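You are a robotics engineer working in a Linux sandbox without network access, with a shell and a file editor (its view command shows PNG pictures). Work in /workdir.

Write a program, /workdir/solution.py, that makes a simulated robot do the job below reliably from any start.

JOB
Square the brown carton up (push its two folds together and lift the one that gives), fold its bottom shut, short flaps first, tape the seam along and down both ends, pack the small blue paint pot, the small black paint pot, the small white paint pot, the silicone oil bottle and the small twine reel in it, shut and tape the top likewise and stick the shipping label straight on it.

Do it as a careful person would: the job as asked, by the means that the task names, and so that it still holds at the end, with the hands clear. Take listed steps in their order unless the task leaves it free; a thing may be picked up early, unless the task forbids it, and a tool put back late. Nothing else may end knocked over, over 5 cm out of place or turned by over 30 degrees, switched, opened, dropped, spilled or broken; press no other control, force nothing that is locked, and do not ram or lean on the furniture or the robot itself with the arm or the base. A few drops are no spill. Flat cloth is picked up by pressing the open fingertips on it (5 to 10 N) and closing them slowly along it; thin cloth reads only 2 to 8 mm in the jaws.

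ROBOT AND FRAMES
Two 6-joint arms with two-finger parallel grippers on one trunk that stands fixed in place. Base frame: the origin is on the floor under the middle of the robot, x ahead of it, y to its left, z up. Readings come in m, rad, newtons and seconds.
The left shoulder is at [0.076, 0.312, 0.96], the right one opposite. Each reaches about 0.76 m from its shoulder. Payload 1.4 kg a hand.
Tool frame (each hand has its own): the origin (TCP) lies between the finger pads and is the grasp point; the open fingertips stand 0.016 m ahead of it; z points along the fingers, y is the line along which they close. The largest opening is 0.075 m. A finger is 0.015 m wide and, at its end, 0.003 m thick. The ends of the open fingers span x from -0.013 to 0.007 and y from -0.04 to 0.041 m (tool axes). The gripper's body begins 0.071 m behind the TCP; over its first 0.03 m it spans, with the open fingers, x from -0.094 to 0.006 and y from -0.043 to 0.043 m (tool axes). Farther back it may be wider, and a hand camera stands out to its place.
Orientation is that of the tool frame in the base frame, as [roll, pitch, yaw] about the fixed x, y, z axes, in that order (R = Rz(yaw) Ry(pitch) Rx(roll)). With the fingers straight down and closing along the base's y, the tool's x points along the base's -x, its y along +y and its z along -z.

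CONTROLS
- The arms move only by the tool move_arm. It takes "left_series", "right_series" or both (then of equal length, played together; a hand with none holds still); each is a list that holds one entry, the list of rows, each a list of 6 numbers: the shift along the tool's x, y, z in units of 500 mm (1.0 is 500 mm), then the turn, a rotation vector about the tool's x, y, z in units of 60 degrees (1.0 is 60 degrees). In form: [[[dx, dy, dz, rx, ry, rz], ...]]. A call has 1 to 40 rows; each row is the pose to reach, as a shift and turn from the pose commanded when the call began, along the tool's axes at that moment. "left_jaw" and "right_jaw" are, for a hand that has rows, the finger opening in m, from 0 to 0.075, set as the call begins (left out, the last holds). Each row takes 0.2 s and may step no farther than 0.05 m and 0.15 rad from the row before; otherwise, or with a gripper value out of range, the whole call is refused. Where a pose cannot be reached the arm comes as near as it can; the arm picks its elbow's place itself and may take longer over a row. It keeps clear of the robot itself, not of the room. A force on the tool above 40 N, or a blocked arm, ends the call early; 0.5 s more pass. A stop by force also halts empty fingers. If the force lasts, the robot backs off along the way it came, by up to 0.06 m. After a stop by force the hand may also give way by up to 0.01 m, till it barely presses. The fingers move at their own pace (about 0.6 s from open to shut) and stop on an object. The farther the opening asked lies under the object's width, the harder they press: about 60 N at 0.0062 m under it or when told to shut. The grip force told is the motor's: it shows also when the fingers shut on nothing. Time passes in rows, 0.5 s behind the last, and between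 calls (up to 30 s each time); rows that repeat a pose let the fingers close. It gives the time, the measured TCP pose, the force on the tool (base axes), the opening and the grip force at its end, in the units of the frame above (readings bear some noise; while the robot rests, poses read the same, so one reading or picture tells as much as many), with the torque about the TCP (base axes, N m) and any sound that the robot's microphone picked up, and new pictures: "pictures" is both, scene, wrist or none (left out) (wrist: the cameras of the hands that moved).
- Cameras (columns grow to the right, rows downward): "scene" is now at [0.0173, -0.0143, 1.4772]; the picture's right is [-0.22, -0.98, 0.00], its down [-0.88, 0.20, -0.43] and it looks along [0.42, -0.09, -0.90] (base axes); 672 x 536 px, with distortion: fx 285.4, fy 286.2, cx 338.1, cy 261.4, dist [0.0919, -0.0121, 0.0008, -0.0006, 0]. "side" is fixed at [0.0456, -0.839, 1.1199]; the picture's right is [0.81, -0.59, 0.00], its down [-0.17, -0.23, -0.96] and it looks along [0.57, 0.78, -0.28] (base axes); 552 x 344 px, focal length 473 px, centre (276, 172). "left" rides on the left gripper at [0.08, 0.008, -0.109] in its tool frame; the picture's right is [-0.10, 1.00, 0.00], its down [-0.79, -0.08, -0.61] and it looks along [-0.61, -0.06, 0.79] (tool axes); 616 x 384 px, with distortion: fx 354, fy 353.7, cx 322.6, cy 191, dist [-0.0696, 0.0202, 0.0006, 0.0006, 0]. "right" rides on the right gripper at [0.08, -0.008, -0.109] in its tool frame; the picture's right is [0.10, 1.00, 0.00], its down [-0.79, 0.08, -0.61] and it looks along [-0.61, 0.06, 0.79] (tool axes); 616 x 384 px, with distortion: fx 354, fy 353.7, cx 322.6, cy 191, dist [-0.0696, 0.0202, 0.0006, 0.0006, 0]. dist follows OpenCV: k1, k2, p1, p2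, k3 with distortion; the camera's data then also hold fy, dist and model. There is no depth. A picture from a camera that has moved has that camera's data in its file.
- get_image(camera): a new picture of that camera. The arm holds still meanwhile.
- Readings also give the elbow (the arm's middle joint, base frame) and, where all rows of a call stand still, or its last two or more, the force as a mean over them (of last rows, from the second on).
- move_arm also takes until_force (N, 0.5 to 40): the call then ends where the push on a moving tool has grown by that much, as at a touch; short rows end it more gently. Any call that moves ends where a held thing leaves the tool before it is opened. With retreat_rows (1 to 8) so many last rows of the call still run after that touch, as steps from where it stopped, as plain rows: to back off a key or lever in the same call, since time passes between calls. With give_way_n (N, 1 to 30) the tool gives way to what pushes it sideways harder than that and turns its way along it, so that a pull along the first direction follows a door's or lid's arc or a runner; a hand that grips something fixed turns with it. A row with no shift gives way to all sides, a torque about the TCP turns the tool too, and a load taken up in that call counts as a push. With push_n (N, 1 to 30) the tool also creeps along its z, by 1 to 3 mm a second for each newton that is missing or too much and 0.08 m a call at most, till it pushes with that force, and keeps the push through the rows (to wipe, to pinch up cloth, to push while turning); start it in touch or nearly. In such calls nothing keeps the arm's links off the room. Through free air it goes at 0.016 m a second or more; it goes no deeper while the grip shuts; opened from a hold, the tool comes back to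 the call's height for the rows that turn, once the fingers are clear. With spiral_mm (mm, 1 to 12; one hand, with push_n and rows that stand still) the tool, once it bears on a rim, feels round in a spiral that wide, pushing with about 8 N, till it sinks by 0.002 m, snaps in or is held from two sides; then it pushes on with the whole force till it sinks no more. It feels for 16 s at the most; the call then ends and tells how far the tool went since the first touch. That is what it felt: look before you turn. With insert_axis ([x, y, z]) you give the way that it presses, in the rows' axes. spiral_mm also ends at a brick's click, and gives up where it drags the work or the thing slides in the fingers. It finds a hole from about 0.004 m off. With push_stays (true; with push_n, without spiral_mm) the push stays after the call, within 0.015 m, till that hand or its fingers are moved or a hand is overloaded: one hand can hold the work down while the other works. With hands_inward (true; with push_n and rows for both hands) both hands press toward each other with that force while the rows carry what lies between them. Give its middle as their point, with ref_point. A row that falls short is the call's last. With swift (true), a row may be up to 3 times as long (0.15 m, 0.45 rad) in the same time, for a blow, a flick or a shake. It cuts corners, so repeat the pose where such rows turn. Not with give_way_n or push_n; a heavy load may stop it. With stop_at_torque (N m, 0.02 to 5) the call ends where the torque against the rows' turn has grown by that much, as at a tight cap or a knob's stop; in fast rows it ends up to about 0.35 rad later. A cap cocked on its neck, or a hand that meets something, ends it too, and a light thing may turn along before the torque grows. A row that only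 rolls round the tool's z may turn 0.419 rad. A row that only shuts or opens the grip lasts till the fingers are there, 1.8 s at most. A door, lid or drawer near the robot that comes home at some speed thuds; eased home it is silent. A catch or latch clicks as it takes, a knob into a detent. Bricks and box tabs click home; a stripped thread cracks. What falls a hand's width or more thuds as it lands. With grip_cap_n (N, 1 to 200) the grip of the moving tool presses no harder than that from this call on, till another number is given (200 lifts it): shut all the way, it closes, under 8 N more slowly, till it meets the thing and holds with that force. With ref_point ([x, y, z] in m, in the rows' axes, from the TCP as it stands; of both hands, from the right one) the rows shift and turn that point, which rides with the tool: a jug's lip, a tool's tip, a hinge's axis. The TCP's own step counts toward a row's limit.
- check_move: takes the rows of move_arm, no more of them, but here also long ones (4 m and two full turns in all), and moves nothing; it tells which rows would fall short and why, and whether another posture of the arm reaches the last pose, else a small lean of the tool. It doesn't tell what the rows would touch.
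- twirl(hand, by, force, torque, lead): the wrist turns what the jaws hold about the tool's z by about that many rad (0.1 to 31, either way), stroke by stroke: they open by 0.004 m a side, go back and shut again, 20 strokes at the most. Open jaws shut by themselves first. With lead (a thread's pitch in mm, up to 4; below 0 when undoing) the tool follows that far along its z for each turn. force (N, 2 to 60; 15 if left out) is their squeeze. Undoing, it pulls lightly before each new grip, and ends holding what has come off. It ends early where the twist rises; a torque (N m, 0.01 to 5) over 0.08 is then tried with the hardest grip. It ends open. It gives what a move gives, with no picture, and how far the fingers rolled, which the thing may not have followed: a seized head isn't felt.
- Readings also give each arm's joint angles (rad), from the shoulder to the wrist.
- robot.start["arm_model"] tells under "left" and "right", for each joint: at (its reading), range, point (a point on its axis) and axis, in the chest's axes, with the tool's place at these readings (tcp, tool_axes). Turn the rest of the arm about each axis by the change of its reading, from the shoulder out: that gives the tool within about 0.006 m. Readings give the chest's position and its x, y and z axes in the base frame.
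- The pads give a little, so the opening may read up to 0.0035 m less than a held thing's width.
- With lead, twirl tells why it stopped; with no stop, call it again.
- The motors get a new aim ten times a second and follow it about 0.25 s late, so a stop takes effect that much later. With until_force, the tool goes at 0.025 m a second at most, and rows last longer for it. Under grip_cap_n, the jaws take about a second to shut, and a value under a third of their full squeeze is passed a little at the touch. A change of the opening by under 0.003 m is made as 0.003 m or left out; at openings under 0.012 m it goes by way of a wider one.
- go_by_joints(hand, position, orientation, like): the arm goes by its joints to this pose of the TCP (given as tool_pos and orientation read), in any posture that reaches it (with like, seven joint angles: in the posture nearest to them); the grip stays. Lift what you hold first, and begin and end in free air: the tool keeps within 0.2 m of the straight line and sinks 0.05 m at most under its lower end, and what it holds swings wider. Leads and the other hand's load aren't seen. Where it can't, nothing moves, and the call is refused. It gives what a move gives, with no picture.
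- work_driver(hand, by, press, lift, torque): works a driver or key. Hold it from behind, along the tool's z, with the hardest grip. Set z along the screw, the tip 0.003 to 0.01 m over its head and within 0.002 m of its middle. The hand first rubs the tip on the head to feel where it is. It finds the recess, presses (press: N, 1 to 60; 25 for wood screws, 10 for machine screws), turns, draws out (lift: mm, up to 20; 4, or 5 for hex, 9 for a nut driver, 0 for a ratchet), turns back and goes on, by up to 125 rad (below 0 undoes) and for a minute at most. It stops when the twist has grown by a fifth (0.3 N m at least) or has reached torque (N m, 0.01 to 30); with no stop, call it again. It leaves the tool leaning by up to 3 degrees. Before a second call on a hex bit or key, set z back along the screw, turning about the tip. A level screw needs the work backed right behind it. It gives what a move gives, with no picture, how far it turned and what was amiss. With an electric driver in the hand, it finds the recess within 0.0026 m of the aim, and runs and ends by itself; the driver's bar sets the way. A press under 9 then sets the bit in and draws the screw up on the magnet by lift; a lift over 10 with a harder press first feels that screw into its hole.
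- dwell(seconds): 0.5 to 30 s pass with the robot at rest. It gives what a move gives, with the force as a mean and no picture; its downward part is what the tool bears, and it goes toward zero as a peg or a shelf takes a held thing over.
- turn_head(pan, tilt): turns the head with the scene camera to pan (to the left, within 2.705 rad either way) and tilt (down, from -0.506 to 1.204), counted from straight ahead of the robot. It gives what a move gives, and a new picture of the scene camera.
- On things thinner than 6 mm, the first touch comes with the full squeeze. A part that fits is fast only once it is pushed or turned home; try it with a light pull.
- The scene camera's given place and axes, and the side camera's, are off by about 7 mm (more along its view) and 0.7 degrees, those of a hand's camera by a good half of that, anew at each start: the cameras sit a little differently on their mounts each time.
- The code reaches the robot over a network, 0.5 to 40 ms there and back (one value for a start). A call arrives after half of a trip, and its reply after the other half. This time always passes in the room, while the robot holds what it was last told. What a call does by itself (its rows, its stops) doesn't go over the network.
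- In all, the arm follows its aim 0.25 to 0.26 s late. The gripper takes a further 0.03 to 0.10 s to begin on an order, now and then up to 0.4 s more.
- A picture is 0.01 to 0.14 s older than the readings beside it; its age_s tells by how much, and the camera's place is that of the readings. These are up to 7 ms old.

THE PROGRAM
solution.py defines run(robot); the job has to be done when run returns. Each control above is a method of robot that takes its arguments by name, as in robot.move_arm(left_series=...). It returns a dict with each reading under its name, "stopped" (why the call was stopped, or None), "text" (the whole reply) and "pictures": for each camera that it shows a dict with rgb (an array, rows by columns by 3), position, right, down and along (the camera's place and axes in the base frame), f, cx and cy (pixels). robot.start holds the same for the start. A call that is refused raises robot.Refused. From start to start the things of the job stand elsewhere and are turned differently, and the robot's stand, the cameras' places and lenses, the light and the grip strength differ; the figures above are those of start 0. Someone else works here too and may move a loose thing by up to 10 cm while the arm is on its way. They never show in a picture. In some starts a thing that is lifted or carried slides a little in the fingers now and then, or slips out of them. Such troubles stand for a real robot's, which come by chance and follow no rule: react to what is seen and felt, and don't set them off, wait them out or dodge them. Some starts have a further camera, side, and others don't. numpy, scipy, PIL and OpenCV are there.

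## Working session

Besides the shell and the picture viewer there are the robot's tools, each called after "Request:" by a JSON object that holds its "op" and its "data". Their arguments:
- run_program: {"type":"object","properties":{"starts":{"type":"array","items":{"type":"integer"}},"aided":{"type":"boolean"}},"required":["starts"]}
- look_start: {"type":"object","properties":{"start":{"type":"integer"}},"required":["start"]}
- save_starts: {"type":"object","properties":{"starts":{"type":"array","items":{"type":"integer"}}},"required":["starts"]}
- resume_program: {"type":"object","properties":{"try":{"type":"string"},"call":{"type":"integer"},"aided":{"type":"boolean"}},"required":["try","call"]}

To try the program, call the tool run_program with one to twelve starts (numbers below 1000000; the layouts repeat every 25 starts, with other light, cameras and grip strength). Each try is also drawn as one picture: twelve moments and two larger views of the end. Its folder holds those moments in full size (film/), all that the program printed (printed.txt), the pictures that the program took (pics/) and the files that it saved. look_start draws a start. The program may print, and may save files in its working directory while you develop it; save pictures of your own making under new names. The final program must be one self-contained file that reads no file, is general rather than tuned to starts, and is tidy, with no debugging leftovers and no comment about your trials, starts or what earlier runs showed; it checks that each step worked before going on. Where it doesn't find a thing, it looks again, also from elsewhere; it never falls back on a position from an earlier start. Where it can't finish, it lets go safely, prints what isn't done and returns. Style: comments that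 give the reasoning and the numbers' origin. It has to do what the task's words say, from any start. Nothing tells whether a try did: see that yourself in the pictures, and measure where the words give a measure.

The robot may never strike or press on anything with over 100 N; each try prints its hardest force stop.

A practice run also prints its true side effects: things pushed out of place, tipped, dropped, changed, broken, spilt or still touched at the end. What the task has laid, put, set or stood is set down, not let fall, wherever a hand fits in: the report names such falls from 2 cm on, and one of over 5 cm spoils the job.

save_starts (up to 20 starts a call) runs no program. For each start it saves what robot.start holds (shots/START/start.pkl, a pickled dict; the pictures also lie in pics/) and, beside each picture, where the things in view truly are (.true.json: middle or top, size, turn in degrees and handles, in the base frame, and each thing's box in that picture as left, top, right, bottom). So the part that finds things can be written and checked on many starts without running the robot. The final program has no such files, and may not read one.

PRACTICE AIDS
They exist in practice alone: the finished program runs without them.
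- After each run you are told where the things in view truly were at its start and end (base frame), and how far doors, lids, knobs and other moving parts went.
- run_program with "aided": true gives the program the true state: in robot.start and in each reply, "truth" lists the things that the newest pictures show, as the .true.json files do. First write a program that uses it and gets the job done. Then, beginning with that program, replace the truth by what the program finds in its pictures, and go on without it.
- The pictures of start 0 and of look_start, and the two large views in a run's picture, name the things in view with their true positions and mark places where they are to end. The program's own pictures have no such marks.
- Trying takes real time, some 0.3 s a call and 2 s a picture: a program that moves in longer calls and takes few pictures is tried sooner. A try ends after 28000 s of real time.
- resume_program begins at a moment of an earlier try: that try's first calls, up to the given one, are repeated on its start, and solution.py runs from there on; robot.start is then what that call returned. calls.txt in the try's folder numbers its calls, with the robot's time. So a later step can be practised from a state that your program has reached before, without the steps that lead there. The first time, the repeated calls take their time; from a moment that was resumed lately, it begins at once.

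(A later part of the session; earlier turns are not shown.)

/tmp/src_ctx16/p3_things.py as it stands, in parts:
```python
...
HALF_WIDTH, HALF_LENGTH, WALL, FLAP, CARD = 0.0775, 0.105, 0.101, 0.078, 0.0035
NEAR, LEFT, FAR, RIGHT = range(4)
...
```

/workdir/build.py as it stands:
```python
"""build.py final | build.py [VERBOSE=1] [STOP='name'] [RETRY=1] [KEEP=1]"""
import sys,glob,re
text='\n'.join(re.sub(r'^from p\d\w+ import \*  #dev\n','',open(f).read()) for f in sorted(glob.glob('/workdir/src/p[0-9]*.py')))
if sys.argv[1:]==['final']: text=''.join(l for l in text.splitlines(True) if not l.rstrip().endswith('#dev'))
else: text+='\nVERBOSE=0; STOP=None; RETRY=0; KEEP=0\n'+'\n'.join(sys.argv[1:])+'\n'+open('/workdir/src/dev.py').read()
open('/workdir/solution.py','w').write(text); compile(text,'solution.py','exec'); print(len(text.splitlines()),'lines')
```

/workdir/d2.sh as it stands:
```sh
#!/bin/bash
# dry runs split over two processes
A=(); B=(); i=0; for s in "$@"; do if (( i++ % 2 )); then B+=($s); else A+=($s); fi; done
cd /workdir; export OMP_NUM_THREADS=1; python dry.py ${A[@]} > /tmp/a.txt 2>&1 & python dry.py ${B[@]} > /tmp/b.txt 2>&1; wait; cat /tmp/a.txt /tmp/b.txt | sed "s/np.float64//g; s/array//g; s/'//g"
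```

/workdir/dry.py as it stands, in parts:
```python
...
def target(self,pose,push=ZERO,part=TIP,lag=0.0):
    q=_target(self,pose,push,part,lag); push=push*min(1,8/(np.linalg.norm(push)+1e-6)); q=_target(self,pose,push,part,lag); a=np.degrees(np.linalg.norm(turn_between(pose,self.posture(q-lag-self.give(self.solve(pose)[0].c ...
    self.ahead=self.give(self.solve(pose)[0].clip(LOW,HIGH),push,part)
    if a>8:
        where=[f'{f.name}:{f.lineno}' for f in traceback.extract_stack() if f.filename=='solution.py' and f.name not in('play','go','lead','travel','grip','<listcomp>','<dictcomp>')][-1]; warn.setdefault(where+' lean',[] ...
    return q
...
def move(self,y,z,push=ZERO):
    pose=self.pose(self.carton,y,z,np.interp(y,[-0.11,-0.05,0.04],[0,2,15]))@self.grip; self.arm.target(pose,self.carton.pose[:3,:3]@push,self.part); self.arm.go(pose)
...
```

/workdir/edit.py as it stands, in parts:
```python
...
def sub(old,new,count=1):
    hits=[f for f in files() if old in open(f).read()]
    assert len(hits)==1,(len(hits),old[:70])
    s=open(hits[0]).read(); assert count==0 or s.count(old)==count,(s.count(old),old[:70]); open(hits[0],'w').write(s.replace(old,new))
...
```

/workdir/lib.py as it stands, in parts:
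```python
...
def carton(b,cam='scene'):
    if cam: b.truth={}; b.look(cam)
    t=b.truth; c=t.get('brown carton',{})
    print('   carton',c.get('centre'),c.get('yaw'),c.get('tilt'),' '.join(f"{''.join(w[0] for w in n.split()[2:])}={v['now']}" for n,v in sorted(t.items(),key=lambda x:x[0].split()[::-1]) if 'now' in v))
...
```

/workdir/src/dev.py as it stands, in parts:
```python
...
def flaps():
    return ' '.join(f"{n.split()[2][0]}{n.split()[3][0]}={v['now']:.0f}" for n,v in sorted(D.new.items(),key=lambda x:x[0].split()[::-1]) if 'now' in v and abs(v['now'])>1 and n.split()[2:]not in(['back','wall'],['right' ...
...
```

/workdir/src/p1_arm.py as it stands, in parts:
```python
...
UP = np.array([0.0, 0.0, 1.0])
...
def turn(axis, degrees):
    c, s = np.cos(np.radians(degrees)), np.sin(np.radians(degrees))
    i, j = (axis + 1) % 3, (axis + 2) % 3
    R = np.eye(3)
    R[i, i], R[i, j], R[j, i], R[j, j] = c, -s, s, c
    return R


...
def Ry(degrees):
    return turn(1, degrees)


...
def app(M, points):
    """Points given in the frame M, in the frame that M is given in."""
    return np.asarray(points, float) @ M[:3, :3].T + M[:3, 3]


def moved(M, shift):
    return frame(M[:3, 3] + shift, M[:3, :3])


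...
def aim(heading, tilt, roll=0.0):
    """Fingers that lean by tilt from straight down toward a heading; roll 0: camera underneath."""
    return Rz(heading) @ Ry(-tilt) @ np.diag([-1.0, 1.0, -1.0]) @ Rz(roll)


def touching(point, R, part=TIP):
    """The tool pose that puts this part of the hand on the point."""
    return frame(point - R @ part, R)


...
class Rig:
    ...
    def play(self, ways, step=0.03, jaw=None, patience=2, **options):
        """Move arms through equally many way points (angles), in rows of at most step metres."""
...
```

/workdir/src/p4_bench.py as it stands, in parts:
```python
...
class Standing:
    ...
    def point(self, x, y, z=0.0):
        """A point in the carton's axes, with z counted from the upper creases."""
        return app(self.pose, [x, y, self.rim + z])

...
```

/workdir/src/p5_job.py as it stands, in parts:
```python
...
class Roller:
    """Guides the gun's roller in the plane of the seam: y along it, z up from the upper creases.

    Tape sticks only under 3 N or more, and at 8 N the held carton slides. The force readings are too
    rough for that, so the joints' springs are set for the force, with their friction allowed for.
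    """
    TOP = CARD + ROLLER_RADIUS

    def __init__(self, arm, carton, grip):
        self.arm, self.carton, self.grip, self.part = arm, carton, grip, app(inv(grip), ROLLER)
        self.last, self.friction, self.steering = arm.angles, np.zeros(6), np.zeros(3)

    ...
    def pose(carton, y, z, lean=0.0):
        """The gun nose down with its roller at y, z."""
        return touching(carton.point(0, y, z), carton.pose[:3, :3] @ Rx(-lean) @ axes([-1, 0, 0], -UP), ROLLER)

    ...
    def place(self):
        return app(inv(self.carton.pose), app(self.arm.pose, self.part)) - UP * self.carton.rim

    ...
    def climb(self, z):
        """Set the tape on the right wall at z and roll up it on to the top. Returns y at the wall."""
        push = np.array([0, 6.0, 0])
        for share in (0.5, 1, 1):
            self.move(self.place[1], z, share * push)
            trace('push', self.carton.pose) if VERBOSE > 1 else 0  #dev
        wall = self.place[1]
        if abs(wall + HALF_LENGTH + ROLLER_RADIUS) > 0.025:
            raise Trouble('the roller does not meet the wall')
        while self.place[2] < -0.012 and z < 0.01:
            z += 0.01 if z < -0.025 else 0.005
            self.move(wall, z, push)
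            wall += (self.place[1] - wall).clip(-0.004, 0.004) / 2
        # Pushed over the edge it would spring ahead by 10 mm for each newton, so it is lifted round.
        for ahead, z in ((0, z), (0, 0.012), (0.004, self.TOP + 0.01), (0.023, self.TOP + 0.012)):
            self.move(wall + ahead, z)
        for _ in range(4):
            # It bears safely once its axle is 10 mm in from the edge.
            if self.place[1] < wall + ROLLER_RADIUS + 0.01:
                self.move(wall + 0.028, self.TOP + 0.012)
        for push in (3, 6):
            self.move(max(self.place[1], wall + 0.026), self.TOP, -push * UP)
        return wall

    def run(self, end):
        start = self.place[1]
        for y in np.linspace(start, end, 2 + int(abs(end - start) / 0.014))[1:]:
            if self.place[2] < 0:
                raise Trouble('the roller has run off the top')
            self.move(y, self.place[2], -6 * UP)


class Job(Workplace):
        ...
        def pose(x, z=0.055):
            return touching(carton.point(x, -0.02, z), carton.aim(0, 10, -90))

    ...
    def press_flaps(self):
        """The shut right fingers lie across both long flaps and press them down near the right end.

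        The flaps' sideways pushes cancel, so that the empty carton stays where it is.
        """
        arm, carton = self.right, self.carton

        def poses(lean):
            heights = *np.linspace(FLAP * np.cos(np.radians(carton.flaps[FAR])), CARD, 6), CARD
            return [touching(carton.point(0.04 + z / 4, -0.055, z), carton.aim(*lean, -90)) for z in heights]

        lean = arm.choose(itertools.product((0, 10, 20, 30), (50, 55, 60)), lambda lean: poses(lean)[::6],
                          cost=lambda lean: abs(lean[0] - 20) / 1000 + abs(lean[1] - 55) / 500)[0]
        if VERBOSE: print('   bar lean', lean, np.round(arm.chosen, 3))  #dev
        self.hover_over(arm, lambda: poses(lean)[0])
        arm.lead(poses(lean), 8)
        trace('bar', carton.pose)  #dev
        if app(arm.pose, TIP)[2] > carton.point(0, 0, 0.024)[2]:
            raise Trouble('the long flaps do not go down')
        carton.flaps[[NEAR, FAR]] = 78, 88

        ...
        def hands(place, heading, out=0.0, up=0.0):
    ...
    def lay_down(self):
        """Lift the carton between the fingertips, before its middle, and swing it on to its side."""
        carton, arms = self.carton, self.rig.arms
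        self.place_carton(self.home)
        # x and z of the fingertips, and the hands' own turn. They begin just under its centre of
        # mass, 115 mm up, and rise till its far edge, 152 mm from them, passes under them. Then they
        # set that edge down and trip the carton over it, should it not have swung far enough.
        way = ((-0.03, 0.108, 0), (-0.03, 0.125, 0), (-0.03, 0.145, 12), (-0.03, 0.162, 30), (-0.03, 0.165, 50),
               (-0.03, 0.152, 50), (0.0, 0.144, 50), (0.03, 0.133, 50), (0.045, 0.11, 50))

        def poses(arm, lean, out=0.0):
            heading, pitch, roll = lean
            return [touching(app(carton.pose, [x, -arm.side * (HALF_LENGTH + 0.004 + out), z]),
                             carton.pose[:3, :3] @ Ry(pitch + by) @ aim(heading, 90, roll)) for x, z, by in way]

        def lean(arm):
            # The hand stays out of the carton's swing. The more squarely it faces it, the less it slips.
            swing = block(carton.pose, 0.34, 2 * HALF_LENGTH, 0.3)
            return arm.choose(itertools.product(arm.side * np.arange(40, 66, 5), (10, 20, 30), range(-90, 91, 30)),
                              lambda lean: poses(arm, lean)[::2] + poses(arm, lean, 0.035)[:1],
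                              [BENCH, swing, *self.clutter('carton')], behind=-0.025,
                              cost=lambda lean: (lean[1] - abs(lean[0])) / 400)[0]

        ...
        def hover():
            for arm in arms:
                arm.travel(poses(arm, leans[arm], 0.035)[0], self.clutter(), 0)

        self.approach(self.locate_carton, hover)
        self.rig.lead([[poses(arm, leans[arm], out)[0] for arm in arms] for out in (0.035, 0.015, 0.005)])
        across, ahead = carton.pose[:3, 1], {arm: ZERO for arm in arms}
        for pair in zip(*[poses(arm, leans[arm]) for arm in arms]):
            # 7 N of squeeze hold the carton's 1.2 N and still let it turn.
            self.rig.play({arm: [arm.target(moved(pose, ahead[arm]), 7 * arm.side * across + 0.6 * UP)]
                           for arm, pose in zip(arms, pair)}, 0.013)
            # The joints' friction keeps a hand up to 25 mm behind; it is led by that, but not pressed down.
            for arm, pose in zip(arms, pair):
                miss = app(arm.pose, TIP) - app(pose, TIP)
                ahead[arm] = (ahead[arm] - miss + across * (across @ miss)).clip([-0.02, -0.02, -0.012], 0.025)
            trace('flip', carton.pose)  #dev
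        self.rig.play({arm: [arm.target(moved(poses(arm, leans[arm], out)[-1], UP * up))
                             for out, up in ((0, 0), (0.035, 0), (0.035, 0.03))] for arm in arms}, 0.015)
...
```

View /workdir/v/m.png

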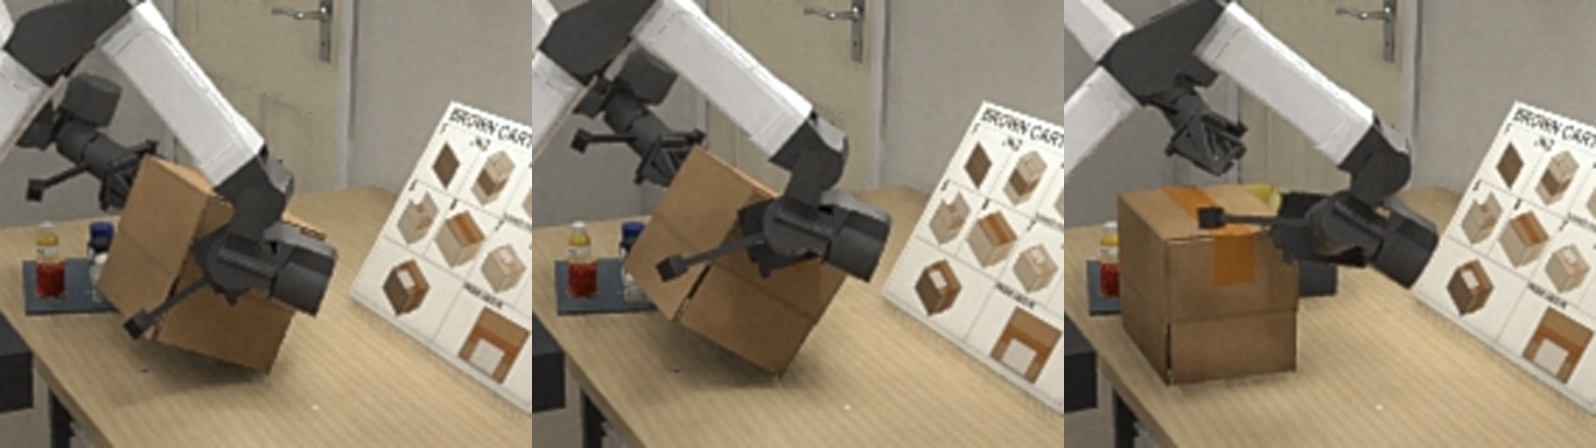

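```bash
cd /workdir && cat > /tmp/e.py <<'EOF'
from edit import *
sub('''        """Lift the carton between the fingertips, before its middle, and swing it on to its side."""''',
    '''        """Tip the carton over its far edge on to its side, between the fingertips of both hands."""''')
sub('''        # x and z of the fingertips, and the hands' own turn. They begin just under its centre of
        # mass, 115 mm up, and rise till its far edge, 152 mm from them, passes under them. Then they
        # set that edge down and trip the carton over it, should it not have swung far enough.
        way = ((-0.03, 0.108, 0), (-0.03, 0.125, 0), (-0.03, 0.145, 12), (-0.03, 0.162, 30), (-0.03, 0.165, 50),
               (-0.03, 0.152, 50), (0.0, 0.144, 50), (0.03, 0.133, 50), (0.045, 0.11, 50))

        def poses(arm, lean, out=0.0):
            heading, pitch, roll = lean
            return [touching(app(carton.pose, [x, -arm.side * (HALF_LENGTH + 0.004 + out), z]),
                             carton.pose[:3, :3] @ Ry(pitch + by) @ aim(heading, 90, roll)) for x, z, by in way]
''','''        # Where that edge is and how far the carton is tipped. The fingertips cannot bear its whole
        # weight, so the edge stays on the bench. It is drawn near first, or it would end out of reach.
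        way = ((HALF_WIDTH, 0), (0.06, 10), (0.03, 18), (0.005, 25), (0.005, 38), (0.005, 52), (0.005, 66),
               (0.003, 76), (-0.025, 88))

        def poses(arm, lean, out=0.0):
            heading, pitch, roll = lean
            # On the wall, 32 mm from its near edge and 30 mm from its lower one. The hands turn half as far.
            pinch = [-0.123, -arm.side * (HALF_LENGTH + 0.004 + out), 0.108]
            return [touching(app(carton.pose, Ry(angle) @ pinch + [x, 0, -0.003]),
                             carton.pose[:3, :3] @ Ry(pitch + angle / 2) @ aim(heading, 90, roll)) for x, angle in way]
''')
sub('''            # 7 N of squeeze hold the carton's 1.2 N and still let it turn.
            self.rig.play({arm: [arm.target(moved(pose, ahead[arm]), 7 * arm.side * across + 0.6 * UP)]''',
'''            # 9 N of squeeze still let it turn between the fingertips.
            self.rig.play({arm: [arm.target(moved(pose, ahead[arm]), 9 * arm.side * across)]''')
sub('''            heights = *np.linspace(FLAP * np.cos(np.radians(carton.flaps[FAR])), CARD, 6), CARD
            return [touching(carton.point(0.04 + z / 4, -0.055, z), carton.aim(*lean, -90)) for z in heights]''',
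'''            heights = *np.linspace(FLAP * np.cos(np.radians(carton.flaps[FAR])), CARD, 6), CARD
            return [touching(carton.point(0.046, -0.055, z), carton.aim(*lean, -90)) for z in heights]''')
sub("carton.flaps[[NEAR, FAR]] = 78, 88","carton.flaps[[NEAR, FAR]] = 78")
sub("self.move(y, self.place[2], -6 * UP)","self.move(y, self.place[2], -8 * UP)")
sub("for push in (3, 6):","for push in (4, 8):")
sub("at 8 N the held carton slides.","8 N on a wall slide the held carton.")
EOF
PYTHONPATH=. python /tmp/e.py && python build.py VERBOSE=1 RETRY=1 && ONLY=over ./d2.sh 0 2 3 17 19 20 9 11 | grep -v "tilt " | sed 's/rest.*home//; s/np.int64//g' | cut -c1-260
```

```text
2572 lines
# 0    [ 0.455 -0.225]
   flip ((-65), 20, -60) ((40), 10, 0) [0.14  0.015] [0.127 0.018]
    {lay_down:2355 room: 1}
# 3    [ 0.452 -0.23 ]
   flip ((-60), 20, -60) ((50), 20, 90) [0.154 0.022] [0.183 0.016]
    {}
# 19    [ 0.41  -0.293]
   flip ((-65), 20, -30) ((40), 10, 30) [0.217 0.021] [0.116 0.01 ]
    {}
# 9    [ 0.453 -0.228]
   flip ((-65), 20, -30) ((50), 20, 90) [0.188 0.031] [0.182 0.017]
    {}
# 2    [ 0.445 -0.263]
   flip ((-55), 10, 30) ((40), 20, 0) [0.128 0.017] [0.223 0.017]
    {}
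# 17    [ 0.466 -0.225]
   flip ((-65), 20, -60) ((40), 10, 0) [0.172 0.019] [0.142 0.018]
    {lay_down:2355 room: 4}
# 20    [ 0.455 -0.225]
   flip ((-60), 20, -60) ((40), 10, 0) [0.154 0.022] [0.127 0.018]
    {}
# 11    [ 0.455 -0.225]
   flip ((-55), 20, 0) ((40), 10, 0) [0.275 0.023] [0.127 0.018]
    {}
```

```bash
cd /workdir && python build.py VERBOSE=1 RETRY=1 && wc -l solution.py src/*.py && cat s.sh && cat g.sh
```

```text
2572 lines
  2572 solution.py
   109 src/dev.py
   565 src/p1_arm.py
   235 src/p2_picture.py
   271 src/p3_things.py
   397 src/p4_bench.py
   991 src/p5_job.py
  5140 total
#!/bin/bash
# summary of the last n runs
for R in $(ls -d runs/* | tail -${1:-4}); do echo "# $R $(grep '^==' $R/out.txt | tail -1 | cut -c1-70)"; grep "Could not\|FAILED\|While\|GAVE\|Error\|STOP\|heard.*\(thud\|clat\|crack\)\|^   label\|SHORT\|File" $R/out.txt | cut -c1-${W:-170} | head -${N:-14}; done
#!/bin/bash
# g.sh run from to : log between call numbers
awk -v a=$2 -v b=$3 '{n=($1=="=="||$1=="ck"||$1=="FAILED")?$2:$1; if(n~/^[0-9]+$/) c=n+0; if(c>=a&&c<=b) print}' runs/$1*/out.txt | grep -v "^ *ck \|${X:-zzzz}" | sed 's/np.float64//g; s/\([0-9]\)\.\([] ]\)/\1\2/g; s/  */ /g; s/\[ /[/g; s/ \]/]/g; s/see carton/C/' | cut -c1-${W:-200}
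```

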